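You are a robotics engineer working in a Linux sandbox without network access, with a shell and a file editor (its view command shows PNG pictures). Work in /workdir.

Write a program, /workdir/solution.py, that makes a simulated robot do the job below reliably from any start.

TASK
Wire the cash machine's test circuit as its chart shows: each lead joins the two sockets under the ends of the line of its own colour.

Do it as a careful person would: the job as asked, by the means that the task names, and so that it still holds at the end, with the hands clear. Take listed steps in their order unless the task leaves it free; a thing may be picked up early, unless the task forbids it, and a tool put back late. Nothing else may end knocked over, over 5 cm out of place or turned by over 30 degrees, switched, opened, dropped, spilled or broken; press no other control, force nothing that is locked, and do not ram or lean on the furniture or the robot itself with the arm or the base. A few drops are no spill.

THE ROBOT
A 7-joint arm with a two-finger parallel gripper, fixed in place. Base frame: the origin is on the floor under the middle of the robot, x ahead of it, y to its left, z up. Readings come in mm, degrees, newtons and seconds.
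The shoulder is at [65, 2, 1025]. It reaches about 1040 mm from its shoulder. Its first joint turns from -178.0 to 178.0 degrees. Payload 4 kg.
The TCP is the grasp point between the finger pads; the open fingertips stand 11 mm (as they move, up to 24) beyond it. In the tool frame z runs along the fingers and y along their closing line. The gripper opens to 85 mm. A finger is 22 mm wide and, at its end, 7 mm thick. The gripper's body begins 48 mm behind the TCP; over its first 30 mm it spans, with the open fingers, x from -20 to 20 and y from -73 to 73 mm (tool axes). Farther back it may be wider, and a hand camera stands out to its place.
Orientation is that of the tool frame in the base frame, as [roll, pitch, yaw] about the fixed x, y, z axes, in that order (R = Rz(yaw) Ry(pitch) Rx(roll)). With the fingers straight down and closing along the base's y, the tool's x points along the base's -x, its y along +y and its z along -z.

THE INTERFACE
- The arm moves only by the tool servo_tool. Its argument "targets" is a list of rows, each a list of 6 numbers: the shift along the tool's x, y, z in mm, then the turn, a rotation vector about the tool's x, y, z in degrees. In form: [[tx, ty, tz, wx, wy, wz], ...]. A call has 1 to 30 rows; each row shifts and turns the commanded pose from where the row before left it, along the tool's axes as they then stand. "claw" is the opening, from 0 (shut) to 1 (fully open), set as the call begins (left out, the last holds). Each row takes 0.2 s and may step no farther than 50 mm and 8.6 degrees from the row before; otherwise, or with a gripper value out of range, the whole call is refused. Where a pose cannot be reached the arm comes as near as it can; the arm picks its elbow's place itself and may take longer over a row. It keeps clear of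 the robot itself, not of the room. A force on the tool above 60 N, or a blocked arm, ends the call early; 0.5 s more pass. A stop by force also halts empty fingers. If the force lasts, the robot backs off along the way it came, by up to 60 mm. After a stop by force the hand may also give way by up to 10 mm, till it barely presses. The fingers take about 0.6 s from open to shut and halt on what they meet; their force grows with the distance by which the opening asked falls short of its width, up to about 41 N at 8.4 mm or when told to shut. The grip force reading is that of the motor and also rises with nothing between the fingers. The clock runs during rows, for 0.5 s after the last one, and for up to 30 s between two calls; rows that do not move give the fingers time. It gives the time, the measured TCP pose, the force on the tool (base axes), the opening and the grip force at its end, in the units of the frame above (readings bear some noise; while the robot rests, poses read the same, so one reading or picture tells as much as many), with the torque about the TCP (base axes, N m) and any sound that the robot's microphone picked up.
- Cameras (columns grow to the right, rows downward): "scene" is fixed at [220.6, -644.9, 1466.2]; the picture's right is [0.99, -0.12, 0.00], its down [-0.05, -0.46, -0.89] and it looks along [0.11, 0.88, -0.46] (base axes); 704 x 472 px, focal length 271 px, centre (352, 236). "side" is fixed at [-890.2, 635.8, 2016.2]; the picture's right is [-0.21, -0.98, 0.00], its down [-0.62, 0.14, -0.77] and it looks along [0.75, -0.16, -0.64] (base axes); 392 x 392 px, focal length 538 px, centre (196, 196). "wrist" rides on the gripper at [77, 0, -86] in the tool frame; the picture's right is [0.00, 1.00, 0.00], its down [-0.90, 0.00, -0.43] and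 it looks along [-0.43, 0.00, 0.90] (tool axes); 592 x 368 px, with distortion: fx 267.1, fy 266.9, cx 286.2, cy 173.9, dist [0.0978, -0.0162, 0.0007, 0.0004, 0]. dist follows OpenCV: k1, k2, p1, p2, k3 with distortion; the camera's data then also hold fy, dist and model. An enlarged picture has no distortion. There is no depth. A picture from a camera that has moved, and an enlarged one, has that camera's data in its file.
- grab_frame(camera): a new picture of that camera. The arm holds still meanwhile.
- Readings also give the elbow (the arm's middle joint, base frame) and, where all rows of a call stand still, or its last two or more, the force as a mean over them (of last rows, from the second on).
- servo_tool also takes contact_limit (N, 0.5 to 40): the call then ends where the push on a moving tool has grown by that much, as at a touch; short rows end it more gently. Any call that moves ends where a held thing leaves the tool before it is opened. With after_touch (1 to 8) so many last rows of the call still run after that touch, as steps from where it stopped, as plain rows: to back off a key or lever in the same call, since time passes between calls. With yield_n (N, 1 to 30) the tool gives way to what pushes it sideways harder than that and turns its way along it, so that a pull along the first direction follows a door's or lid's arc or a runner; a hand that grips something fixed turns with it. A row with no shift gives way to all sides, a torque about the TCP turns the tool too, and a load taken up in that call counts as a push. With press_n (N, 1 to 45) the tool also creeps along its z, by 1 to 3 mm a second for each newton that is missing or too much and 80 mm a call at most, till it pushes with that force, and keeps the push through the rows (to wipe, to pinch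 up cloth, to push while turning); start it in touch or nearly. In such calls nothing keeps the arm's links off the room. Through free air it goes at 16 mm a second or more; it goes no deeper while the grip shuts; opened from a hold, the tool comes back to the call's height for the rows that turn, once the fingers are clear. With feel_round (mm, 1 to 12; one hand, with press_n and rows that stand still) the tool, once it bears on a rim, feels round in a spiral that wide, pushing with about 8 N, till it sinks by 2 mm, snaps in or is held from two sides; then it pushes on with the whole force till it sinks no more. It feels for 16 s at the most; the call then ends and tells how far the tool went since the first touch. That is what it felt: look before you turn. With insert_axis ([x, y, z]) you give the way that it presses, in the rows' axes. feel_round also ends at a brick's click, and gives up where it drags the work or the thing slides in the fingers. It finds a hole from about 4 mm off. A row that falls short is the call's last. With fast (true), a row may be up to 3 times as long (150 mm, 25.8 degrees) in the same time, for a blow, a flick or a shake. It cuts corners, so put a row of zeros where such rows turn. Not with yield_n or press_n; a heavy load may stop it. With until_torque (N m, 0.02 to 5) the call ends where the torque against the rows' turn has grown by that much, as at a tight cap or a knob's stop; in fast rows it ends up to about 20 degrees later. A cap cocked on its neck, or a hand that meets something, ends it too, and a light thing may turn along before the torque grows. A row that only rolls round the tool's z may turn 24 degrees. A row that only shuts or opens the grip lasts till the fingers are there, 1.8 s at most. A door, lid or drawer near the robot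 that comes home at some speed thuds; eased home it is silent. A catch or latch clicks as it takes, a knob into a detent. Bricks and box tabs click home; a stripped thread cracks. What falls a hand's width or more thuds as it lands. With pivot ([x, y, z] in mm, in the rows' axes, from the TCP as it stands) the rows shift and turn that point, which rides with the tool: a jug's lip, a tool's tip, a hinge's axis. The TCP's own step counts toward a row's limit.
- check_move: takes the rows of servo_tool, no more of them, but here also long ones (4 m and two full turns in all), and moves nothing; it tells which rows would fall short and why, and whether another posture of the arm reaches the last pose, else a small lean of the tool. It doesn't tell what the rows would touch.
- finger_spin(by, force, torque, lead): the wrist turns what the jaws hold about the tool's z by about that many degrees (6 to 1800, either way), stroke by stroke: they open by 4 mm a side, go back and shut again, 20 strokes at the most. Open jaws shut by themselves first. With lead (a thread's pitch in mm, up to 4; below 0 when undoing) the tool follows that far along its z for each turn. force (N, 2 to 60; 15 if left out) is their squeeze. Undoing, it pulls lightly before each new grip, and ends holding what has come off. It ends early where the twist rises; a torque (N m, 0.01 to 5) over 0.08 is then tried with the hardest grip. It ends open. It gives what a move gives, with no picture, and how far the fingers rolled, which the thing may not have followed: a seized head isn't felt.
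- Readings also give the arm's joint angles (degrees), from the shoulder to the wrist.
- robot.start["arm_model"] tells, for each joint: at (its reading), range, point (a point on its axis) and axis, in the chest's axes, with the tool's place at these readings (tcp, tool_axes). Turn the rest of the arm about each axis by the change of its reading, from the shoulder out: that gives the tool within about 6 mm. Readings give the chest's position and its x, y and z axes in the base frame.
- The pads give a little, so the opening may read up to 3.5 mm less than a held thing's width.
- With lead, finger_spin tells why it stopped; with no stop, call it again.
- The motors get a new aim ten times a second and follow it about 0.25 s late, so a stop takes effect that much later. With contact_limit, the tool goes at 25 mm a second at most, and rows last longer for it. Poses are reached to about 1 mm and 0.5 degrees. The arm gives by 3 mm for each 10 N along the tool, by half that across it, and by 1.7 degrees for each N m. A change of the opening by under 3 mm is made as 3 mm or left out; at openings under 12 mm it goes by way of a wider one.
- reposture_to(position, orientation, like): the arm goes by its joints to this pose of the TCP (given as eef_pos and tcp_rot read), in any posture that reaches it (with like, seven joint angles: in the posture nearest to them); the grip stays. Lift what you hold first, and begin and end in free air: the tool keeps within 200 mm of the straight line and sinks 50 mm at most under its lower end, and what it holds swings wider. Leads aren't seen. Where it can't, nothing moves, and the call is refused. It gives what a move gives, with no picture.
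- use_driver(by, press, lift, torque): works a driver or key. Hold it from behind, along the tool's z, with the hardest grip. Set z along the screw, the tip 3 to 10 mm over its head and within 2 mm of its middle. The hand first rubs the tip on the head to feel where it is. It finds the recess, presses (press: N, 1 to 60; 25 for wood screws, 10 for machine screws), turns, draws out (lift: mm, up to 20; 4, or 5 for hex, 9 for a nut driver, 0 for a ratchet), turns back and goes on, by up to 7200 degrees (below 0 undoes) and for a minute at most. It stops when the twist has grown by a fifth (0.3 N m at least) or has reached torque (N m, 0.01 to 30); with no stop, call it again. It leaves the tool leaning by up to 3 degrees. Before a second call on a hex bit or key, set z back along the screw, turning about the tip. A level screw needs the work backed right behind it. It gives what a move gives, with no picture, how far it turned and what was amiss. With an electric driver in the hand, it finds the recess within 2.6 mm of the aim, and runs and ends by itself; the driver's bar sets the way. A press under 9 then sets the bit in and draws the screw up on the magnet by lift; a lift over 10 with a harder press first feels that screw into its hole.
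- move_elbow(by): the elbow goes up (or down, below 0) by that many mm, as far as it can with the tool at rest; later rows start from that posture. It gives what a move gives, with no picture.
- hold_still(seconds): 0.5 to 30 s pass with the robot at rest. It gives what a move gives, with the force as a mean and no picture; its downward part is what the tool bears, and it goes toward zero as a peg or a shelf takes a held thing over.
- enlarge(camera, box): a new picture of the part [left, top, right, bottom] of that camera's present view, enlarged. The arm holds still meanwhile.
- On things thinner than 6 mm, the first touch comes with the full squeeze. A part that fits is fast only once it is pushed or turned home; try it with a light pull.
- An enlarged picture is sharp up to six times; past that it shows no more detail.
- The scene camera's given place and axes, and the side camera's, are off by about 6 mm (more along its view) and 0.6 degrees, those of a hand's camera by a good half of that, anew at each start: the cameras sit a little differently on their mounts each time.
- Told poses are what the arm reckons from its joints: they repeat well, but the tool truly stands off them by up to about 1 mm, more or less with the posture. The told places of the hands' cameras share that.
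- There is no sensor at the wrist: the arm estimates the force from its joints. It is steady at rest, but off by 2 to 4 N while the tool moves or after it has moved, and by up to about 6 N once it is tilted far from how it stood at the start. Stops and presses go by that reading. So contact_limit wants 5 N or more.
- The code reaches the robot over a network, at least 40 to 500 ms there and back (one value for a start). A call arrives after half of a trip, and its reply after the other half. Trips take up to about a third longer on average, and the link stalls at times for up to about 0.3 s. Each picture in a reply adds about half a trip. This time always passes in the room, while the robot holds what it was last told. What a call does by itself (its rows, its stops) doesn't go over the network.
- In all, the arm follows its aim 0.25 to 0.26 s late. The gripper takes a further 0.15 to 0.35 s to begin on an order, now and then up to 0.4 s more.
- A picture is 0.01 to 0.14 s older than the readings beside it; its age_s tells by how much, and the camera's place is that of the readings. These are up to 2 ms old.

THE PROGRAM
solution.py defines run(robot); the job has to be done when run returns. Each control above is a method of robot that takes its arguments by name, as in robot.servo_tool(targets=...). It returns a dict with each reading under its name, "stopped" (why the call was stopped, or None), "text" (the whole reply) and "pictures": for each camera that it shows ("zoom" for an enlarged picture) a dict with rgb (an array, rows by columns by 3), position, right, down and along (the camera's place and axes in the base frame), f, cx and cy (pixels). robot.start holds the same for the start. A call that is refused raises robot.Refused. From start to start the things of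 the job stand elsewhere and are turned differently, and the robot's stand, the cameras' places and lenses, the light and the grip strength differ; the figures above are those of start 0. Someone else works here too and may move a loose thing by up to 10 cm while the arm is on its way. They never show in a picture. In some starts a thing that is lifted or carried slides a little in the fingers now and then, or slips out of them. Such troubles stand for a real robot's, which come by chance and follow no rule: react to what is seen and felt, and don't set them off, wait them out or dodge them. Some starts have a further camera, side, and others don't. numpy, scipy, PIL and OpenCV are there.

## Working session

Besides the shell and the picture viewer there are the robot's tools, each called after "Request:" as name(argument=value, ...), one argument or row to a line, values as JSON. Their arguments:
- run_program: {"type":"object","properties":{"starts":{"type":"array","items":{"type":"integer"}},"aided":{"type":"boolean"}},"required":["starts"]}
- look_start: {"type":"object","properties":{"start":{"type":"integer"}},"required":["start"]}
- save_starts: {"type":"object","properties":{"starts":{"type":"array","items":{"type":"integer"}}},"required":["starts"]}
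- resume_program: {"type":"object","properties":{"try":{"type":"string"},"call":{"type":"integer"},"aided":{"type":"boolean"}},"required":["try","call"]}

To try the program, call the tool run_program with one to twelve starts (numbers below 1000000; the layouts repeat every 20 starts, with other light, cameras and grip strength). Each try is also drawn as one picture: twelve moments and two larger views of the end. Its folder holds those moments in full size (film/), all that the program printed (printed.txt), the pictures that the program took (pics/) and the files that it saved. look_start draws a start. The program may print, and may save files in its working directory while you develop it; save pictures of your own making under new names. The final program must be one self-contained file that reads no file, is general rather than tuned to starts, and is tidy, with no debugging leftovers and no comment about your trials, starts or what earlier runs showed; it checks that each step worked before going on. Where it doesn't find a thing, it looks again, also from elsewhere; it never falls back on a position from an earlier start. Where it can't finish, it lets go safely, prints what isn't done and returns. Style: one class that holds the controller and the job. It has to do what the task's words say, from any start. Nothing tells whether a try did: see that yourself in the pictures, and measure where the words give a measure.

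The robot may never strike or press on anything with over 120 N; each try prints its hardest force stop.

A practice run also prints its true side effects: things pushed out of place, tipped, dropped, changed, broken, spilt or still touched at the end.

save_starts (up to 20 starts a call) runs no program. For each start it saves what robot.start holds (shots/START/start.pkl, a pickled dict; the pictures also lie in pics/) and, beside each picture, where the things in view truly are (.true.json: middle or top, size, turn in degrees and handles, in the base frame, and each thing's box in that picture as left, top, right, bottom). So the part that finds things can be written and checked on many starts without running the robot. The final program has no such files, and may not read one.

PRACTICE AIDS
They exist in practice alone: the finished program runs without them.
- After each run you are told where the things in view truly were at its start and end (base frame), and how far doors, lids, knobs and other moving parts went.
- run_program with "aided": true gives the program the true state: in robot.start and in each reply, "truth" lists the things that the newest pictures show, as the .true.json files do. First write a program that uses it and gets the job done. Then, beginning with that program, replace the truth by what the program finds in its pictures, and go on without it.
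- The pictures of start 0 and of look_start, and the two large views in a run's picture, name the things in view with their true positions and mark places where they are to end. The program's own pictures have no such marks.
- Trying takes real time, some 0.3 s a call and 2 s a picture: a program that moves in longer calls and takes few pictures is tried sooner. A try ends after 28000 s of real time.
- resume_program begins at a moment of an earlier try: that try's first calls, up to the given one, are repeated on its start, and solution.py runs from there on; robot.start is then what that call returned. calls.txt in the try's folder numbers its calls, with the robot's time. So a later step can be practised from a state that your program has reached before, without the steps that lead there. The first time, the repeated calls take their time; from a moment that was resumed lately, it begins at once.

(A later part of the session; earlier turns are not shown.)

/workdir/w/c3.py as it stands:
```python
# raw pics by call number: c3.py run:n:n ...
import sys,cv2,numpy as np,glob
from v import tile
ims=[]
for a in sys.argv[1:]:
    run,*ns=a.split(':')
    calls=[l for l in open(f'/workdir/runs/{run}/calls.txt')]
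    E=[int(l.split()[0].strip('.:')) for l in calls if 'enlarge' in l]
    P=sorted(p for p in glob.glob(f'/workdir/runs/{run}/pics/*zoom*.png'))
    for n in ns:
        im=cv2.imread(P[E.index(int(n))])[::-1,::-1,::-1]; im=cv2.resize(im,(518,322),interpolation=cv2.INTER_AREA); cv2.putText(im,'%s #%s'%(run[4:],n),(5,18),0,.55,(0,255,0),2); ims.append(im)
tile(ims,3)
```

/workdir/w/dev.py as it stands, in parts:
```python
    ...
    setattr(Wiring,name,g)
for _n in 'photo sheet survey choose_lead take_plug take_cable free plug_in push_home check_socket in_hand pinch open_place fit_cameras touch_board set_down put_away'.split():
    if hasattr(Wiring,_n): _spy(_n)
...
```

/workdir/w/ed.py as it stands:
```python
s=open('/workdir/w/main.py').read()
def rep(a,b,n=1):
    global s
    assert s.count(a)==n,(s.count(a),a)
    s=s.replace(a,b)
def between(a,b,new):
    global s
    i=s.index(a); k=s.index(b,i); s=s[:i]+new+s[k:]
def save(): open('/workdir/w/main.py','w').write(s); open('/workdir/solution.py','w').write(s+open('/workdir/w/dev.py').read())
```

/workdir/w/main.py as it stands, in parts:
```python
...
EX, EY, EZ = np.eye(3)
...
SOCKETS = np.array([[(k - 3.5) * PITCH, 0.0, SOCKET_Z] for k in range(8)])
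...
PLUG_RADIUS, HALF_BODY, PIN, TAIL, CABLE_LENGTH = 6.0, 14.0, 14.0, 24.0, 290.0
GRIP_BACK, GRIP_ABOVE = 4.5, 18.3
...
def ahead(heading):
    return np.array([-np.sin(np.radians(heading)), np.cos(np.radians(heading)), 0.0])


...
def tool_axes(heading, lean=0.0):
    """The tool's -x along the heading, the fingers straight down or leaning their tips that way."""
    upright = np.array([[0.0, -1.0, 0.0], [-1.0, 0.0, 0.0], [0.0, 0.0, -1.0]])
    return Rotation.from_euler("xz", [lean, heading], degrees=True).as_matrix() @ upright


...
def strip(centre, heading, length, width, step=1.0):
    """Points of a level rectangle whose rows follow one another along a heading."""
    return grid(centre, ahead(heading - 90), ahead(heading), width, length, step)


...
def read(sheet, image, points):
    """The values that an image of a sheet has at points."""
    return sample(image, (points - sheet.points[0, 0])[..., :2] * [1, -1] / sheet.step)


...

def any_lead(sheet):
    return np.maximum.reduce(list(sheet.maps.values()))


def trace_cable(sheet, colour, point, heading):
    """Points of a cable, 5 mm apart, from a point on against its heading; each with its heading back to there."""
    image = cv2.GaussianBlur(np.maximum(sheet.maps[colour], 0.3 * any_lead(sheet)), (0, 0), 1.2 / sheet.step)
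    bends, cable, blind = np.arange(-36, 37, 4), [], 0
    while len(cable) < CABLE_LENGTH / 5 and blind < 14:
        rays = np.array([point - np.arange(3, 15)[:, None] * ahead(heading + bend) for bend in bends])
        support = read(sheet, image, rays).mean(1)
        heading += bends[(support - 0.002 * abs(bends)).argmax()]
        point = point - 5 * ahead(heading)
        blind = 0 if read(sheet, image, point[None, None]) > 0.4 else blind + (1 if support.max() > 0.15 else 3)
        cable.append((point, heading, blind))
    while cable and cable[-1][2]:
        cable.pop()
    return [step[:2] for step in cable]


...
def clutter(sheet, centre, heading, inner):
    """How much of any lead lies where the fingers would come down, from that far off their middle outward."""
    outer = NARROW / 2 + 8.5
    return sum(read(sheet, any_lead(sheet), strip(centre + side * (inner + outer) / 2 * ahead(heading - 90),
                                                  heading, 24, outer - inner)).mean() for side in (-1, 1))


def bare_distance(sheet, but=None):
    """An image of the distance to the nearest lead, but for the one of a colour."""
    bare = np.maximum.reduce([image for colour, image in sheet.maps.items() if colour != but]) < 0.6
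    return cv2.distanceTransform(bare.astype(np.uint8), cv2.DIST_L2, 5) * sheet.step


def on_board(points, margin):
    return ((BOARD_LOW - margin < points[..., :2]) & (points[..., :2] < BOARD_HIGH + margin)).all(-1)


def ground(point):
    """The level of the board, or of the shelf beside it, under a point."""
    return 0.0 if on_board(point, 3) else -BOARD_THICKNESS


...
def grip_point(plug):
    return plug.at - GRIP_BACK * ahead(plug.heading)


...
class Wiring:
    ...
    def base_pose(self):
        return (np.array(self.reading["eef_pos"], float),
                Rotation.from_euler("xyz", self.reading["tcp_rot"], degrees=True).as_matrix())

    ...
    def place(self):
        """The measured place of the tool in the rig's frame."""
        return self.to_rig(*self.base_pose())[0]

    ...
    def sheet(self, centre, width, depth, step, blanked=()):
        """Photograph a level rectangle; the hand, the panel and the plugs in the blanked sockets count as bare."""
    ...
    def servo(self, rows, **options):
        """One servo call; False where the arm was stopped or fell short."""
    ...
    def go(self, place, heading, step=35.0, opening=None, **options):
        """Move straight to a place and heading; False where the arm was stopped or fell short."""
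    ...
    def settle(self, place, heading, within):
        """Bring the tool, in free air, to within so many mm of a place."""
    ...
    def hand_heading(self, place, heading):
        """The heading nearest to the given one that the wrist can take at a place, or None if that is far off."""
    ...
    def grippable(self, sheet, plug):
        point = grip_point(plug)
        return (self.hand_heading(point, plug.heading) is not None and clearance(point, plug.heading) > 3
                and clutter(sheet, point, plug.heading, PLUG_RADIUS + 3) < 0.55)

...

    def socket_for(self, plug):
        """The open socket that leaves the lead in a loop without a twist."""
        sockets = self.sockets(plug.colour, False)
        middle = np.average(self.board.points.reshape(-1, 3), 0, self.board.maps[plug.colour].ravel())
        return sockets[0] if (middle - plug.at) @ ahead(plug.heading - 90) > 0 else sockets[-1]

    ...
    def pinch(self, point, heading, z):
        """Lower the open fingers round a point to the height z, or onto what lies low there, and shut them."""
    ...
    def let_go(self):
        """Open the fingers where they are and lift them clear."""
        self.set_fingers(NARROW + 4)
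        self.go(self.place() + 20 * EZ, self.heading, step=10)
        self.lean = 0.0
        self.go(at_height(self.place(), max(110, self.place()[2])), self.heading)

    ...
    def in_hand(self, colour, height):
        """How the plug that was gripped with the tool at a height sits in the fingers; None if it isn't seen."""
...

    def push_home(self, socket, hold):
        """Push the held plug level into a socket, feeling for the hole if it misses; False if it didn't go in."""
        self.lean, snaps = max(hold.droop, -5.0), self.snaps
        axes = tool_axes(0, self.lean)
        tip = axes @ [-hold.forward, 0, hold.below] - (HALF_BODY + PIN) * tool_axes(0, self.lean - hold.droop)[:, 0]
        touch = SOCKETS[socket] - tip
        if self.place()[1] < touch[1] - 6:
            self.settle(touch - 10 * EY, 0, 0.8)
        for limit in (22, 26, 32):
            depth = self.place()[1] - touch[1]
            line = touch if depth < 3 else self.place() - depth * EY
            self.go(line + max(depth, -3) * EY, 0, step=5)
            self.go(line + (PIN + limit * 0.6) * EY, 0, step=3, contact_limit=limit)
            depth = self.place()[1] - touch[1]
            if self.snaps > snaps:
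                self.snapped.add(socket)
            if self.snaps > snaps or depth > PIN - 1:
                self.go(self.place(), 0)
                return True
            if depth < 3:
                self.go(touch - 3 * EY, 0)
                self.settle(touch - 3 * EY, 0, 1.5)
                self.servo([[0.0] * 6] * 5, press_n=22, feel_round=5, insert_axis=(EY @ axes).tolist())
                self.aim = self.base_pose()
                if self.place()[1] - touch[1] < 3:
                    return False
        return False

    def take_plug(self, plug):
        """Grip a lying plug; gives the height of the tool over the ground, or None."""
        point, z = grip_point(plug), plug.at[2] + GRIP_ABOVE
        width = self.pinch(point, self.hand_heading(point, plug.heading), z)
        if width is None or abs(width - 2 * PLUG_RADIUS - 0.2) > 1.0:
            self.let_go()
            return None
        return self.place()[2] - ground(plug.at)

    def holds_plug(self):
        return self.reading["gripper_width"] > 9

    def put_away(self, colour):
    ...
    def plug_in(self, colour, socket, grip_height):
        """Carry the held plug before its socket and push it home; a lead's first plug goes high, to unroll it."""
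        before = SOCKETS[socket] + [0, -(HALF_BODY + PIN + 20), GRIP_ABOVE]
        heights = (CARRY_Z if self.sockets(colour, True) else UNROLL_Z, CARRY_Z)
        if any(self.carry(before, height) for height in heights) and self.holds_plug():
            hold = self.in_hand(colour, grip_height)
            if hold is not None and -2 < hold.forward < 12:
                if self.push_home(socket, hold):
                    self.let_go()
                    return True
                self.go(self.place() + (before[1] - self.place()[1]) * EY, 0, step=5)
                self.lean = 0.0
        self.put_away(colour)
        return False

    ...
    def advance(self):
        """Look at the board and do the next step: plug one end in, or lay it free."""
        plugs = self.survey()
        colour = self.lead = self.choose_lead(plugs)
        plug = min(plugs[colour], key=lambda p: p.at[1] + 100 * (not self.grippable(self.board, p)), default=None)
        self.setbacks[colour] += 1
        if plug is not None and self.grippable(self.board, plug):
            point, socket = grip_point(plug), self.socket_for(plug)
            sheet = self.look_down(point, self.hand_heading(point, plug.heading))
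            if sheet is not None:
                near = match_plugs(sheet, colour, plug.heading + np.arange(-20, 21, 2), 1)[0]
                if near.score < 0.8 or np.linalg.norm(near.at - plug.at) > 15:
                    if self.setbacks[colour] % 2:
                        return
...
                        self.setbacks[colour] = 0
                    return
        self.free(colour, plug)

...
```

```bash
cd /workdir && grep "^<\|stopped" runs/018_start7/log.txt | grep -v "pinch\|open_place\|set_down\|put_away\|fit_cam" | sed 's/stopped in row.*/STOP/' | cut -c1-170 | sed -n '3,135p'; cd w && python3 v.py 018_start7 60 700
```

```text
< #26 touch_board [] = 756.0
< #55 survey [] = {[red1.17(157.2,-20.2,6)h80 red1.16(153.9,-68.4,6)h80] [yellow1.22(-158.5,-71.0,6)h-90 yellow1.20(-161.1,-23.0,6)h-90] [blue1.20(260.0,-37.6,6)h90 blue1
< #55 choose_lead  = black
< #63 take_plug [black1.27(-236.3,-52.4,6)h-52] = 25.5
< #70 in_hand [black 25.5] = hold(4.1 19.5 0)
    #74 servo_ {'contact_limit': 22} t144 p[119.9, -17.1, 49.1] aim[120.0, -4.9, 49.5] h0 F[-1.4, -1.3, -2.5] w12.1 j[36, 41] heard: snap | STOP
< #75 push_home [6 hold(4.1 19.5 0)] = True
< #79 plug_in [black 6 25.5] = True
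< #82 check_socket [6] = True
< #89 survey [] = {[red1.17(157.3,-20.0,6)h80 red1.16(153.9,-68.4,6)h80] [yellow1.30(-158.4,-73.0,6)h-90 yellow1.26(-158.3,-22.7,6)h-80] [blue1.20(259.8,-37.4,6)h90 blue1
< #89 choose_lead  = black
< #97 take_plug [black1.29(-83.2,-70.5,6)h54] = 24.6
< #103 in_hand [black 24.6] = hold(4.4 18.6 0)
    #108 servo_ {'contact_limit': 22} t191 p[-24.4, -17.4, 48.4] aim[-24.0, -5.2, 48.6] h0 F[-2.3, -2.6, -2.6] w12.1 j[37, 31] heard: snap | STOP
< #109 push_home [3 hold(4.4 18.6 0)] = True
< #113 plug_in [black 3 24.6] = True
< #116 check_socket [3] = True
< #123 survey [] = {[red1.18(156.6,-19.2,6)h80 red1.15(153.3,-67.9,6)h90] [yellow1.28(-158.2,-23.0,6)h-80 yellow1.28(-158.4,-74.0,6)h-90] [blue1.22(259.5,-37.0,6)h90 blue
< #123 choose_lead  = yellow
< #131 take_plug [yellow1.36(-157.4,-73.2,6)h-90] = 24.7
< #137 in_hand [yellow 24.7] = hold(4.9 18.7 0)
    #141 servo_ {'contact_limit': 22} t251 p[23.4, -17.9, 47.9] aim[24.0, -5.7, 48.7] h0 F[-0.3, -1.4, -2.1] w12.3 j[35, 34] heard: snap | STOP
< #142 push_home [4 hold(4.9 18.7 0)] = True
< #146 plug_in [yellow 4 24.7] = True
< #149 check_socket [4] = True
< #156 survey [] = {[red1.17(156.9,-20.5,6)h80 red1.16(153.3,-68.5,6)h80] [yellow1.24(-123.2,-29.5,6)h40] [blue1.21(259.5,-38.0,6)h90 blue1.19(254.8,-85.0,6)h90]}
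< #156 choose_lead  = yellow
< #163 take_cable [yellow [-99.8, -60.6, 6.0] 32] = True
< #171 free [yellow yellow1.24(-123.2,-29.5,6)h40] = True
< #178 survey [] = {[red1.17(157.2,-20.3,6)h80 red1.16(153.8,-68.5,6)h80] [yellow1.25(-108.5,-71.7,6)h30] [blue1.20(259.8,-37.5,6)h90 blue1.18(255.2,-85.0,6)h90]}
< #178 choose_lead  = yellow
< #186 take_plug [yellow1.36(-108.9,-71.4,6)h32] = 25.1
< #192 in_hand [yellow 25.1] = hold(3.8 19.1 -1)
    #196 servo_ {'contact_limit': 22} t334 p[-120.8, -16.4, 48.5] aim[-120.0, -4.3, 49.2] h0 F[-0.6, -1.1, -1.5] w12.1 j[35, 20] heard: snap | STOP
< #197 push_home [1 hold(3.8 19.1 -1)] = True
< #201 plug_in [yellow 1 25.1] = True
< #204 check_socket [1] = True
< #212 survey [] = {[red1.17(157.0,-19.9,6)h80 red1.15(153.5,-68.0,6)h80] [blue1.21(259.7,-37.1,6)h90 blue1.17(255.1,-84.6,6)h90]}
< #212 choose_lead  = blue
< #220 take_plug [blue1.29(253.7,-84.5,6)h88] = 25.8
< #226 in_hand [blue 25.8] = hold(5.5 19.8 0)
    #229 servo_ {'contact_limit': 22} t393 p[71.3, -17.8, 48.4] aim[72.0, -6.3, 49.8] h0 F[-1.7, -2.4, -1.7] w12.1 j[48, 43] heard: snap | STOP
< #230 push_home [5 hold(5.5 19.8 0)] = True
< #234 plug_in [blue 5 25.8] = True
< #237 check_socket [5] = True
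< #246 survey [] = {[red1.08(196.1,-25.1,6)h20 red0.85(200.3,-75.0,6)h-160] [blue1.11(189.0,-97.2,6)h-30]}
< #246 choose_lead  = blue
< #254 take_plug [blue1.28(190.4,-93.8,6)h-26] = 28.0
< #260 in_hand [blue 28.0] = hold(2.0 22.0 0)
    #263 servo_ {'contact_limit': 22} t441 p[167.7, -15.7, 51.2] aim[168.0, -2.8, 52.0] h0 F[0.4, 2.5, -5.6] w12.1 j[30, 40] heard: snap | STOP
< #264 push_home [7 hold(2.0 22.0 0)] = True
< #268 plug_in [blue 7 28.0] = True
< #272 check_socket [7] = True
< #279 survey [] = {[red1.29(202.0,-27.0,6)h-20 red1.27(216.9,-58.3,6)h-20]}
< #279 choose_lead  = red
< #286 take_plug [red1.36(218.0,-56.4,6)h-22] = 24.2
< #293 in_hand [red 24.2] = hold(5.6 18.2 -9)
    #297 servo_ {'contact_limit': 22} t506 p[-71.6, -27.8, 46.6] aim[-72.0, -4.7, 46.7] h0 F[-0.8, -2.1, -3.2] w12.1 j[30, 20] STOP
    #299 servo_ {'contact_limit': 26} t509 p[-71.8, -26.7, 46.2] aim[-71.6, -2.3, 46.6] h0 F[0.6, -1.1, -2.8] w12.1 j[30, 21] STOP
< #302 push_home [2 hold(5.6 18.2 -9)] = True
< #306 plug_in [red 2 24.2] = True
< #309 check_socket [2] = False
< #316 survey [] = {[red1.27(-68.6,-24.5,6)h40 red1.18(133.0,-60.9,6)h-50]}
< #316 choose_lead  = red
< #323 take_plug [red1.34(135.8,-59.9,6)h-54] = 24.3
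< #329 in_hand [red 24.3] = hold(-0.6 10.5 25)
    #334 servo_ {'contact_limit': 22} t574 p[-72.5, -32.2, 37.4] aim[-72.0, -4.7, 39.7] h0 F[1.3, -3.7, -3.7] w12.1 j[8, 47] STOP
< #337 push_home [2 hold(-0.6 10.5 25)] = False
    #341 servo_ {'contact_limit': 6} t603 p[-79.8, -69.2, 33.7] aim[-70.0, -75.0, 25.5] h0 F[-0.6, -0.8, -2.5] w12.1 j[32, 30] STOP
< #345 plug_in [red 2 24.3] = False
< #352 survey [] = {[red1.00(-67.6,-40.3,6)h-10 red0.84(-81.8,-60.4,6)h20]}
< #352 choose_lead  = red
    #358 servo_ {'contact_limit': 6} t630 p[-66.6, -44.3, 36.2] aim[-67.5, -44.4, 24.3] h-4 F[-0.7, -0.8, 0.0] w17.2 j[34, 24] STOP
< #362 take_plug [red1.13(-67.2,-39.9,6)h-4] = None
    #369 servo_ {'contact_limit': 6} t645 p[-68.1, -112.7, 24.3] aim[-68.0, -112.9, 24.3] h10 F[-1.1, -1.0, -0.1] w17.2 j[29, 40] STOP
< #372 take_cable [red [-69.0, -113.0, 6.0] 10] = True
< #380 free [red red1.00(-67.6,-40.3,6)h-10] = True
< #387 survey [] = {[red1.11(-64.6,-61.3,6)h0 red0.88(-75.0,-86.1,6)h20]}
< #387 choose_lead  = red
    #392 servo_ {'contact_limit': 6} t681 p[-72.1, -92.4, 33.9] aim[-71.8, -92.3, 24.3] h26 F[-0.1, 0.1, -0.1] w16.7 j[26, 51] STOP
< #396 take_plug [red1.09(-73.8,-88.2,6)h26] = None
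< #404 take_cable [red [-57.0, -131.6, 6.0] 20] = True
< #412 free [red red0.88(-75.0,-86.1,6)h20] = True
< #420 survey [] = {[red1.05(-58.5,-63.9,6)h-10 red0.84(-72.0,-82.0,6)h20]}
< #420 choose_lead  = red
    #425 servo_ {'contact_limit': 6} t728 p[-57.5, -68.0, 37.1] aim[-58.6, -68.0, 24.3] h-6 F[0.1, -0.8, -1.4] w17.2 j[32, 24] STOP
< #429 take_plug [red1.15(-58.1,-63.5,6)h-6] = None
< #437 take_cable [red [-55.6, -170.8, 6.0] -10] = True
    #441 servo_ {'contact_limit': 6} t758 p[-30.0, -164.0, 14.7] aim[-30.0, -165.0, 9.5] h22 F[0.6, -0.1, 1.0] w2.4 j[22, 56] STOP
< #445 free [red red1.05(-58.5,-63.9,6)h-10] = True
< #453 survey [] = {[red1.30(-45.6,-71.9,6)h10 red1.16(-17.0,-79.6,6)h-20]}
< #453 choose_lead  = red
    #459 servo_ {'contact_limit': 6} t787 p[-18.1, -82.5, 28.3] aim[-17.7, -83.0, 24.3] h-16 F[-0.3, 1.6, -0.4] w17.2 j[31, 19] STOP
< #462 take_plug [red1.11(-16.5,-78.7,6)h-16] = 27.9
    #463 servo_ {'contact_limit': 12} t795 p[-18.0, -83.5, 104.0] aim[-17.5, -83.9, 180.0] h-16 F[0.1, 2.7, -8.2] w12.1 j[35, 16] STOP
< #469 in_hand [red 27.9] = None
    #472 servo_ {'contact_limit': 6} t811 p[-57.6, -75.9, 36.5] aim[-60.0, -75.0, 25.5] h0 F[0.8, -0.6, -1.7] w12.1 j[29, 27] STOP
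< #476 plug_in [red 2 27.9] = False
< #484 survey [] = {[red0.89(-59.3,-46.7,6)h20]}
< #484 choose_lead  = red
< #492 take_cable [red [-51.7, -130.9, 6.0] -20] = True
    #496 servo_ {'contact_limit': 6} t849 p[-40.4, -154.9, 24.3] aim[-40.0, -155.0, 9.5] h30 F[-0.6, -1.1, -0.1] w2.9 j[22, 60] STOP
< #500 free [red red0.89(-59.3,-46.7,6)h20] = True
< #507 survey [] = {[red1.19(-59.0,-47.7,6)h10 red1.13(-88.8,-109.2,6)h50]}
< #507 choose_lead  = red
    #512 servo_ {'contact_limit': 6} t872 p[-86.0, -111.5, 27.5] aim[-86.5, -112.6, 24.3] h52 F[-0.5, 3.3, 0.7] w17.2 j[23, 75] STOP
< #515 take_plug [red1.13(-90.0,-109.8,6)h52] = 27.9
    #516 servo_ {'contact_limit': 12} t884 p[-89.1, -108.6, 85.2] aim[-87.0, -113.2, 180.0] h52 F[-1.1, 6.5, -5.1] w12.8 j[26, 72] STOP
< #522 in_hand [red 27.9] = hold(4.6 21.9 0)
    #526 servo_ {'contact_limit': 22} t900 p[-169.3, -24.2, 49.5] aim[-168.0, -5.4, 51.9] h0 F[-0.1, -3.4, -1.2] w12.1 j[37, 17] STOP
    #528 servo_ {'contact_limit': 26} t904 p[-168.8, -20.2, 47.0] aim[-169.3, -3.0, 49.5] h0 F[-0.6, -1.3, -1.9] w12.1 j[37, 17] STOP
< #531 push_home [0 hold(4.6 21.9 0)] = True
< #535 plug_in [red 0 27.9] = True
    #544 servo_ {'contact_limit': 22} t924 p[-168.6, -17.4, 47.9] aim[-168.4, -5.3, 48.1] h0 F[-2.1, -1.6, -2.8] w12.1 j[37, 17] heard: snap | STOP
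< #545 push_home [0 hold(4.5 18.1 0)] = True
< #552 check_socket [0] = True
< #559 survey [] = {[red1.20(-59.0,-33.8,6)h-20]}
< #559 choose_lead  = red
    #564 servo_ {'contact_limit': 6} t950 p[-50.5, -32.9, 29.8] aim[-50.9, -34.4, 24.3] h-20 F[-1.0, -0.1, 1.1] w17.2 j[40, 14] STOP
< #567 take_plug [red1.15(-49.4,-30.2,6)h-20] = 30.1
    #568 servo_ {'contact_limit': 12} t955 p[-50.7, -34.8, 47.8] aim[-51.1, -34.1, 75.0] h-20 F[-1.3, -0.2, -1.7] w12.1 j[40, 13] STOP
< #574 in_hand [red 30.1] = None
    #576 servo_ {'contact_limit': 12} t968 p[-89.7, -61.9, 75.6] aim[-140.0, -95.0, 75.2] h0 F[4.7, 1.9, -3.2] w12.3 j[37, 26] STOP
< #581 plug_in [red 2 30.1] = False
< #589 survey [] = {[red1.21(-83.6,-46.2,6)h0]}
< #589 choose_lead  = red
    #595 servo_ {'contact_limit': 6} t996 p[-82.6, -49.3, 27.5] aim[-82.2, -49.5, 24.3] h8 F[0.3, -0.8, 0.2] w17.2 j[32, 35] STOP
< #598 take_plug [red1.25(-82.9,-45.1,6)h8] = 27.7
< #604 in_hand [red 27.7] = hold(2.8 21.7 -1)
    #607 servo_ {'contact_limit': 22} t1013 p[-72.4, -27.6, 52.1] aim[-72.0, -3.2, 51.7] h0 F[-1.6, -3.3, -3.3] w12.1 j[36, 25] STOP
    #610 servo_ {'feel_round': 5} t1024 p[-72.4, -21.6, 60.0] aim[-72.0, -33.4, 51.7] h0 F[-1.8, -1.6, -1.3] w12.1 j[36, 21] the tool went since the first touch: [3.7, 4.
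    #612 servo_ {'contact_limit': 26} t1027 p[-72.3, -22.8, 57.4] aim[-72.4, -0.8, 60.0] h0 F[-0.9, -6.2, 2.1] w12.1 j[36, 24] STOP
< #614 push_home [2 hold(2.8 21.7 -1)] = False
```

View /workdir/w/m.png

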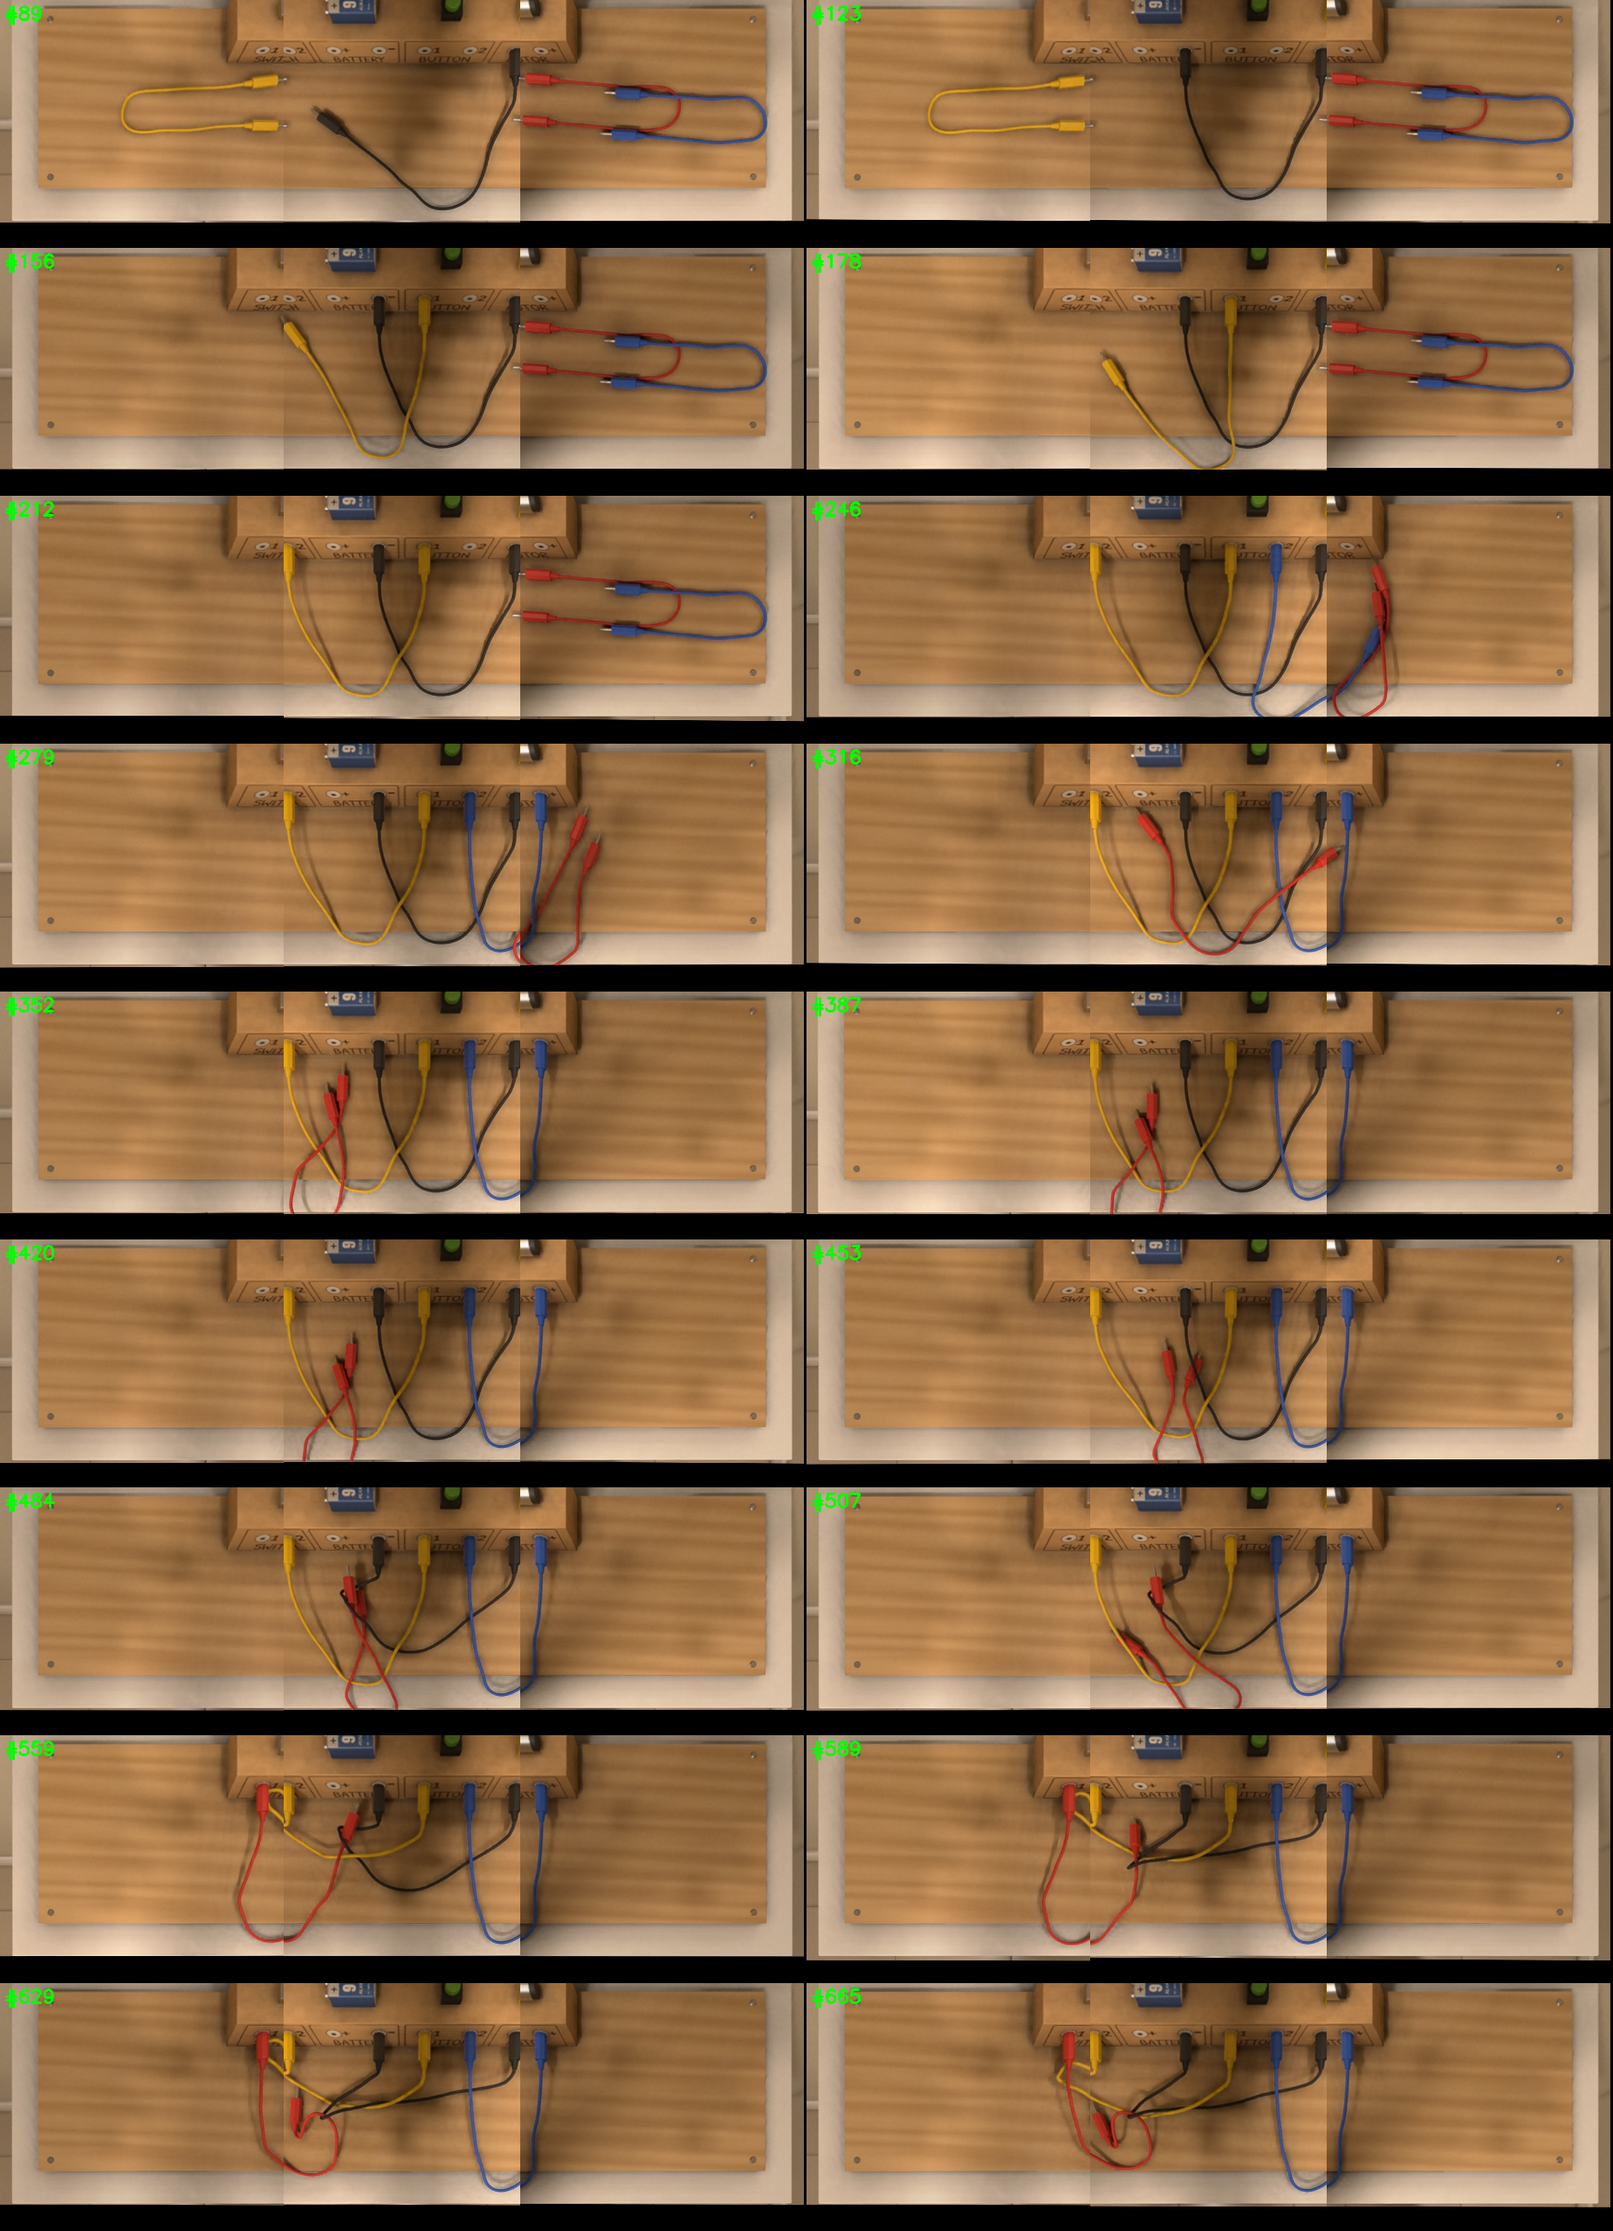

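```bash
cd /workdir/w && cp main.py main_v3.py && python3 - <<'E'
from ed import *
between('def any_lead','def trace_cable','''def pin_tip(hold, lean):
    """The way from the tool to the tip of a held plug's pin, when the tool faces the panel and leans so far."""
    middle = tool_axes(0, lean) @ [-hold.forward, 0, hold.below]
    return middle - (HALF_BODY + PIN) * tool_axes(0, lean - hold.droop)[:, 0]


def any_lead(sheet, but=None):
    return np.maximum.reduce([image for colour, image in sheet.maps.items() if colour != but])


''')
between('def bare_distance','def on_board','''def bare_distance(sheet, but=None):
    """An image of the distance to the nearest lead; of the lead of one colour only the plugs count."""
    taken = any_lead(sheet, but)
    if but is not None:
        taken = np.maximum(taken, cv2.morphologyEx(sheet.maps[but], cv2.MORPH_OPEN, np.ones((7, 7))))
    return cv2.distanceTransform((taken < 0.6).astype(np.uint8), cv2.DIST_L2, 5) * sheet.step


''')
between('    def push_home','    def holds_plug','''    def push_home(self, socket, hold):
        """Push the held plug level into a socket, feeling for the hole if it misses; True where it snaps in."""
        self.lean, snaps = max(hold.droop, -5.0), self.snaps
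        touch = SOCKETS[socket] - pin_tip(hold, self.lean)
        if self.place()[1] < touch[1] - 6:
            self.settle(touch - 10 * EY, 0, 0.8)
        for limit in (22, 26, 32):
            depth = self.place()[1] - touch[1]
            line = touch if depth < 3 else self.place() - depth * EY
            self.go(line + max(depth, -3) * EY, 0, step=5)
            self.go(line + (PIN + limit * 0.6) * EY, 0, step=3, contact_limit=limit)
            if self.snaps > snaps or self.place()[1] - touch[1] > PIN + 3:
                break
            if self.place()[1] - touch[1] < 3:
                self.go(touch - 3 * EY, 0)
                self.settle(touch - 3 * EY, 0, 1.5)
                axis = EY @ tool_axes(0, self.lean)
                self.servo([[0.0] * 6] * 5, press_n=22, feel_round=5, insert_axis=axis.tolist())
                self.aim = self.base_pose()
                if self.place()[1] - touch[1] < 3:
                    break
        self.go(self.place(), 0)
        if self.snaps > snaps:
            self.snapped.add(socket)
        return self.snaps > snaps

    def pin_is_in(self, colour, grip_height):
        """Whether the held plug's pin is deep enough in its socket to stay there."""
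        hold = self.in_hand(colour, grip_height)
        return hold is not None and (self.place() + pin_tip(hold, self.lean))[1] > 8

    def take_plug(self, plug):
        """Grip a lying plug and draw its pin from under other leads; gives the tool's height at the grip, or None."""
        point, along = grip_point(plug), ahead(plug.heading)
        width = self.pinch(point, self.hand_heading(point, plug.heading), plug.at[2] + GRIP_ABOVE)
        if width is None or abs(width - 2 * PLUG_RADIUS - 0.2) > 1.0:
            self.let_go()
            return None
        grip_height = self.place()[2] - ground(plug.at)
        about_pin = strip(plug.at + 22 * along, plug.heading, 28, 12)
        if read(self.board, any_lead(self.board, but=plug.colour), about_pin).sum() > 15:
            self.go(self.place() + 2 * EZ - 24 * along, self.heading, step=4, contact_limit=8)
        return grip_height

''')
rep("if self.push_home(socket, hold):\n","if self.push_home(socket, hold) or self.pin_is_in(colour, grip_height):\n")
rep('''        plug = min(plugs[colour], key=lambda p: p.at[1] + 100 * (not self.grippable(self.board, p)), default=None)
''','''        plug = self.choose_plug(plugs[colour])
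''')
rep('''    def socket_for(self''','''    def choose_plug(self, plugs):
        """The plug of a lead to take first: one that can be gripped, lies in the open and far from the panel."""
        def cost(plug):
            crowding = clutter(self.board, grip_point(plug), plug.heading, PLUG_RADIUS + 3)
            return plug.at[1] + 100 * crowding + 200 * (not self.grippable(self.board, plug))

        return min(plugs, key=cost, default=None)

    def socket_for(self''')
save()
d=open('dev.py').read()
d=d.replace("set_down put_away'","set_down put_away pin_is_in'")
open('dev.py','w').write(d); save()
E
cd ..; python3 -c "import solution"; sed -n '/def check_socket/,/def wire/p' w/main.py
```

```text
    def check_socket(self, socket):
        """Look whether a socket holds its plug right home; one that may not be is pushed further or drawn out."""
        colour, home = self.chart[socket], SOCKETS[socket] - HALF_BODY * EY
        self.seated.discard(socket)
        for attempt in range(3):
            sheet = self.look_down(home - GRIP_BACK * EY, 0)
            if sheet is None:
                continue
            near = sheet._replace(maps={colour: sheet.maps[colour] * (abs(sheet.points[..., 0] - home[0]) < 12)})
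            plug = match_plugs(near, colour, np.arange(-6, 7, 3), 1)[0]
            if plug.score < 0.65 or abs(plug.at[0] - home[0]) > 3 or plug.at[1] < home[1] - PIN:
                break
            if plug.at[1] > home[1] - 1.5 and (socket in self.snapped or attempt == 2):
                self.seated.add(socket)
                return True
            if self.pinch(grip_point(plug._replace(heading=0)), 0, SOCKET_Z + GRIP_ABOVE) is None:
                self.let_go()
            elif attempt < 2:
                self.push_home(socket, Hold(plug.at[1] - self.place()[1], self.place()[2] - SOCKET_Z, 0.0))
                self.let_go()
            else:
                self.go(self.place() - 30 * EY, 0, step=3)
                self.put_away(colour)
        self.snapped.discard(socket)
        return False

    # ---- the job

    def advance(self):
        """Look at the board and do the next step: plug one end in, or lay it free."""
        plugs = self.survey()
        colour = self.lead = self.choose_lead(plugs)
        plug = self.choose_plug(plugs[colour])
        self.setbacks[colour] += 1
        if plug is not None and self.grippable(self.board, plug):
            point, socket = grip_point(plug), self.socket_for(plug)
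            sheet = self.look_down(point, self.hand_heading(point, plug.heading))
            if sheet is not None:
                near = match_plugs(sheet, colour, plug.heading + np.arange(-20, 21, 2), 1)[0]
                if near.score < 0.8 or np.linalg.norm(near.at - plug.at) > 15:
                    if self.setbacks[colour] % 2:
                        return
                elif self.grippable(sheet, near) and (grip_height := self.take_plug(near)):
                    if self.plug_in(colour, socket, grip_height) and self.check_socket(socket):
                        self.setbacks[colour] = 0
                    return
        self.free(colour, plug)

    def wire(self):
```

```bash
cd /workdir && grep -B14 "plug_in.*False" runs/018_start14/log.txt | cut -c1-260; grep -h "stopped" runs/01[78]*/log.txt | sed 's/.*stopped in row [0-9]*://; s/;.*//' | sort | uniq -c; grep -ho "heard: [^|]*" runs/01[5678]*/log.txt | sort | uniq -c
```

```text
    #66 servo_ {'contact_limit': 12} t121 p[24.1, -48.0, 74.9] aim[24.0, -48.0, 75.0] h0 F[-0.9, 0.4, 0.1] w12.5 j[36, 40] 
    #67 servo_ {'contact_limit': 12} t123 p[24.2, -49.2, 47.8] aim[24.0, -48.0, 48.3] h0 F[0.1, 0.3, -1.1] w12.5 j[35, 41] 
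< #68 in_hand [yellow 24.7] = None
    #69 servo_ {'contact_limit': 12} t124 p[24.6, -49.2, 75.1] aim[24.2, -49.2, 75.0] h0 F[0.1, -1.1, -0.4] w12.5 j[36, 40] 
< #69 open_place [yellow [24.2, -49.2, 47.8] 0 4.5] = [[20.0, -75.0, 6.0] 0]
> set_down [[20.0, -75.0, 6.0] 0]
    #70 servo_ {'contact_limit': 12} t126 p[20.5, -74.8, 74.8] aim[20.0, -75.0, 75.1] h0 F[1.2, 0.1, 0.7] w12.5 j[37, 41] 
    #71 servo_ {'contact_limit': 6} t129 p[20.4, -75.1, 25.2] aim[20.0, -75.0, 25.5] h0 F[0.1, 0.1, 0.4] w12.5 j[34, 44] 
    #72 servo_ {'claw': 0.24705882352941178} t131 p[20.4, -75.1, 25.3] aim[20.0, -75.0, 25.5] h0 F[0.0, 0.0, 0.6] w20.9 j[34, 44] 
    #73 servo_  t132 p[20.4, -75.1, 25.3] aim[20.0, -75.0, 25.5] h0 F[0.1, -0.0, 0.5] w20.9 j[34, 44] 
    #74 servo_  t133 p[20.6, -75.9, 45.4] aim[20.4, -75.1, 45.3] h0 F[-0.0, -0.1, -0.3] w20.9 j[35, 43] 
    #75 servo_  t134 p[21.1, -76.5, 110.7] aim[20.6, -75.9, 110.0] h0 F[0.6, 0.1, 0.4] w20.9 j[38, 40] 
< #75 set_down [[20.0, -75.0, 6.0] 0] = None
< #75 put_away [yellow] = None
< #75 plug_in [yellow 4 24.7] = False
      3  it sank and bears again, or is held from two sides
    177  the force on the tool changed by as much as was asked
      1  the held thing left the tool
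      3 heard: pop
     58 heard: snap
    180 heard: snap 
      1 heard: thud, thud
```

```bash
cd /workdir && grep -B3 -A3 "held thing left\|heard: pop\|thud" runs/01[5678]*/log.txt | cut -c6-250 | head -50; sed -n '/take_plug.*yellow/,/in_hand/p' runs/018_start14/log.txt | head -8 | cut -c1-200; cd w; python3 c3.py 018_start14:57:68
```

```text
015_start0/log.txt-    #247 servo_ {'claw': 0.0} t410 p[-23.9, -23.0, 24.0] aim[-22.9, -22.7, 24.3] h-2 F[-2.7, -1.3, 0.8] w11.7 j[48, 32] mean force: [-2.55, 1.36, 0.54] | joints allow a turn about the tool's z of: [220.0, -170.0]
015_start0/log.txt-    #248 servo_  t411 p[-23.9, -23.0, 24.0] aim[-22.9, -22.7, 24.3] h-2 F[-2.8, -1.3, 0.9] w11.7 j[48, 32] mean force: [-2.84, 0.98, 0.85] | joints allow a turn about the tool's z of: [220.0, -170.0]
015_start0/log.txt-< #248 pinch [[-22.9, -22.7, 6.0] -2.0 24.3] = 11.7
015_start0/log.txt:    #249 servo_  t413 p[-23.9, -26.3, 68.6] aim[-22.9, -22.7, 75.0] h-2 F[-2.6, -0.6, -28.8] w12.1 j[50, 30] joints allow a turn about the tool's z of: [220.0, -170.0] | heard: pop
015_start0/log.txt-< #250 in_hand [black 18.0] = -4.1
015_start0/log.txt:    #251 servo_  t414 p[-23.2, -26.3, 75.0] aim[-24.0, -42.5, 48.0] h0 F[-2.2, -0.2, 0.3] w0.0 j[51, 30] joints allow a turn about the tool's z of: [220.0, -170.0] | stopped in row 1: the held thing left the tool; the commande
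015_start0/log.txt-< #252 in_hand [black 18.0] = None
015_start0/log.txt-    #253 servo_ {'claw': 0.23529411764705882} t416 p[-23.5, -26.4, 75.3] aim[-23.2, -26.3, 75.0] h0 F[-2.0, 0.1, 0.3] w20.0 j[51, 30] mean force: [-1.32, 1.43, 0.31] | joints allow a turn about the tool's z of: [220.0, -170.0]
015_start0/log.txt-    #254 servo_  t417 p[-23.5, -26.4, 75.3] aim[-23.2, -26.3, 75.0] h0 F[-2.0, 0.1, 0.3] w20.0 j[51, 30] mean force: [-1.33, 1.45, 0.31] | joints allow a turn about the tool's z of: [220.0, -170.0]

015_start0/log.txt-    #287 servo_  t471 p[-26.2, -63.1, 51.8] aim[-25.7, -62.5, 52.0] h-120 F[-1.6, -1.0, -0.9] w2.9 j[78, -69] mean force: [-1.82, 0.26, -0.75] | joints allow a turn about the tool's z of: [110.0, -290.0]
015_start0/log.txt-> set_down [[-148.3, -136.6, 2.0] -140.0]
015_start0/log.txt-    #288 servo_  t474 p[-148.7, -137.4, 52.2] aim[-148.3, -136.6, 51.8] h-140 F[-1.4, 0.4, 0.3] w2.9 j[82, -99] joints allow a turn about the tool's z of: [0.0, -330.0]
015_start0/log.txt:    #289 servo_ {'contact_limit': 6} t476 p[-148.6, -137.2, 25.3] aim[-148.3, -136.6, 25.5] h-140 F[-1.3, -0.6, 0.6] w2.9 j[79, -98] joints allow a turn about the tool's z of: [20.0, -330.0] | heard: thud, thud
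015_start0/log.txt-    #290 servo_ {'claw': 0.23529411764705882} t477 p[-148.6, -137.2, 25.3] aim[-148.3, -136.6, 25.5] h-140 F[-1.4, -0.4, 0.6] w20.0 j[79, -98] mean force: [-1.29, 0.6, 0.63] | joints allow a turn about the tool's z of: [20.0, 
015_start0/log.txt-    #291 servo_  t478 p[-148.6, -137.2, 25.4] aim[-148.3, -136.6, 25.5] h-140 F[-1.3, -0.5, 0.7] w20.0 j[79, -98] mean force: [-1.31, 0.63, 0.66] | joints allow a turn about the tool's z of: [20.0, -330.0]
015_start0/log.txt-    #292 servo_  t480 p[-149.2, -137.7, 44.7] aim[-148.6, -137.2, 45.4] h-140 F[-3.5, -0.5, 0.0] w20.0 j[82, -99] joints allow a turn about the tool's z of: [0.0, -330.0]

015_start0/log.txt-    #330 servo_  t549 p[-183.6, -118.7, 51.9] aim[-183.9, -118.8, 52.0] h4 F[-2.4, -0.4, 0.3] w2.4 j[26, 4] joints allow a turn about the tool's z of: [210.0, -190.0]
015_start0/log.txt-    #331 servo_  t550 p[-183.7, -118.9, 52.0] aim[-183.9, -118.8, 52.0] h4 F[-2.3, -0.4, 0.5] w2.4 j[26, 4] mean force: [-1.99, 1.5, 0.49] | joints allow a turn about the tool's z of: [210.0, -190.0]
015_start0/log.txt-> set_down [[-61.8, -138.0, 2.0] 54.0]
015_start0/log.txt:    #332 servo_  t553 p[-61.1, -137.8, 52.2] aim[-61.8, -138.0, 52.0] h54 F[-1.1, -1.5, 4.8] w2.4 j[22, 67] joints allow a turn about the tool's z of: [290.0, -120.0] | heard: pop
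015_start0/log.txt-    #333 servo_ {'contact_limit': 6} t555 p[-62.5, -138.5, 24.8] aim[-61.8, -138.0, 25.5] h54 F[-2.0, -1.2, 0.9] w2.4 j[20, 68] joints allow a turn about the tool's z of: [290.0, -120.0]
015_start0/log.txt-    #334 servo_ {'claw': 0.23529411764705882} t556 p[-62.5, -138.5, 24.9] aim[-61.8, -138.0, 25.5] h54 F[-2.0, -1.1, 1.0] w19.6 j[20, 68] mean force: [-2.23, 0.56, 0.94] | joints allow a turn about the tool's z of: [290.0, -12
015_start0/log.txt-    #335 servo_  t557 p[-62.5, -138.5, 24.9] aim[-61.8, -138.0, 25.5] h54 F[-2.0, -1.2, 0.9] w19.6 j[20, 68] mean force: [-2.24, 0.58, 0.92] | joints allow a turn about the tool's z of: [290.0, -120.0]

016_start4/log.txt-    #408 servo_  t753 p[71.5, -16.4, 53.6] aim[71.7, -15.5, 54.5] h-0 F[-2.3, -2.6, -1.2] w11.6 j[29, 34] joints allow a turn about the tool's z of: [230.0, -150.0]
016_start4/log.txt-    #409 servo_ {'contact_limit': 32} t756 p[71.6, -14.5, 54.0] aim[71.7, 6.6, 54.5] h0 F[-0.4, -1.7, 1.1] w12.0 j[29, 32] joints allow a turn about the tool's z of: [230.0, -150.0] | stopped in row 8: the force on the tool ch
016_start4/log.txt-< #409 push_home [5 -1.4 20.9] = False
016_start4/log.txt:    #410 servo_  t758 p[72.3, -44.0, 51.0] aim[72.0, -44.5, 50.9] h-0 F[-0.8, 0.8, -1.1] w11.6 j[29, 36] joints allow a turn about the tool's z of: [240.0, -150.0] | heard: pop
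016_start4/log.txt-    #411 servo_  t759 p[72.7, -44.1, 74.6] aim[72.3, -44.0, 75.0] h0 F[1.6, -1.3, -0.8] w11.6 j[30, 35] joints allow a turn about the tool's z of: [240.0, -150.0]
016_start4/log.txt-< #411 open_place [blue [72.3, -44.0, 51.0] 0 2.5] = [[60.0, -75.0, 6.0] -15]
016_start4/log.txt-> set_down [[60.0, -75.0, 6.0] -15]

018_start7/log.txt-< #567 pinch [[-50.9, -34.4, 6.0] -20.0 24.3] = 12.3
018_start7/log.txt-< #567 take_plug [red1.15(-49.4,-30.2,6)h-20] = 30.1
018_start7/log.txt-> plug_in [red 2 30.1]
018_start7/log.txt:    #568 servo_ {'contact_limit': 12} t955 p[-50.7, -34.8, 47.8] aim[-51.1, -34.1, 75.0] h-20 F[-1.3, -0.2, -1.7] w12.1 j[40, 13] stopped in row 3: the held thing left the tool; the commanded pose is now the measured one
018_start7/log.txt-    #569 servo_ {'contact_limit': 12} t957 p[-50.3, -34.8, 75.0] aim[-50.7, -34.8, 75.0] h-20 F[1.4, -0.1, -2.2] w12.3 j[42, 12] 
018_start7/log.txt-    #570 servo_ {'contact_limit': 12} t959 p[-50.1, -69.6, 74.9] aim[-50.7, -70.0, 75.0] h-20 F[1.8, 1.8, -2.9] w12.3 j[42, 14] 
018_start7/log.txt-    #571 servo_ {'contact_limit': 12} t960 p[-72.0, -70.6, 75.5] aim[-72.0, -70.0, 75.0] h-20 F[-0.1, 0.2, -1.4] w12.3 j[37, 29] 
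< #62 take_plug [yellow0.97(-171.8,-76.4,6)h-118] = 24.7
> plug_in [yellow 4 24.7]
    #63 servo_ {'contact_limit': 12} t106 p[-176.4, -74.5, 179.3] aim[-176.6, -74.4, 180.0] h-118 F[-0.3, 0.4, 0.6] w12.5 j[73, -88] 
    #64 servo_ {'contact_limit': 12} t107 p[-176.4, -74.5, 179.2] aim[-176.6, -74.4, 180.0] h-118 F[-0.3, 0.3, 0.6] w12.5 j[73, -88] 
    #65 servo_ {'contact_limit': 12} t116 p[24.0, -70.0, 179.9] aim[24.0, -70.0, 180.0] h-118 F[-0.4, 0.4, 0.3] w12.5 j[40, 36] 
    #66 servo_ {'contact_limit': 12} t121 p[24.1, -48.0, 74.9] aim[24.0, -48.0, 75.0] h0 F[-0.9, 0.4, 0.1] w12.5 j[36, 40] 
    #67 servo_ {'contact_limit': 12} t123 p[24.2, -49.2, 47.8] aim[24.0, -48.0, 48.3] h0 F[0.1, 0.3, -1.1] w12.5 j[35, 41] 
< #68 in_hand [yellow 24.7] = NoneTraceback (most recent call last):
  File "/workdir/w/c3.py", line 11, in <module>
    im=cv2.imread(P[E.index(int(n))])[::-1,::-1,::-1]; im=cv2.resize(im,(518,322),interpolation=cv2.INTER_AREA); cv2.putText(im,'%s #%s'%(run[4:],n),(5,18),0,.55,(0,255,0),2); ims.append(im)
                    ~~~~~~~^^^^^^^^
ValueError: 57 is not in list
```

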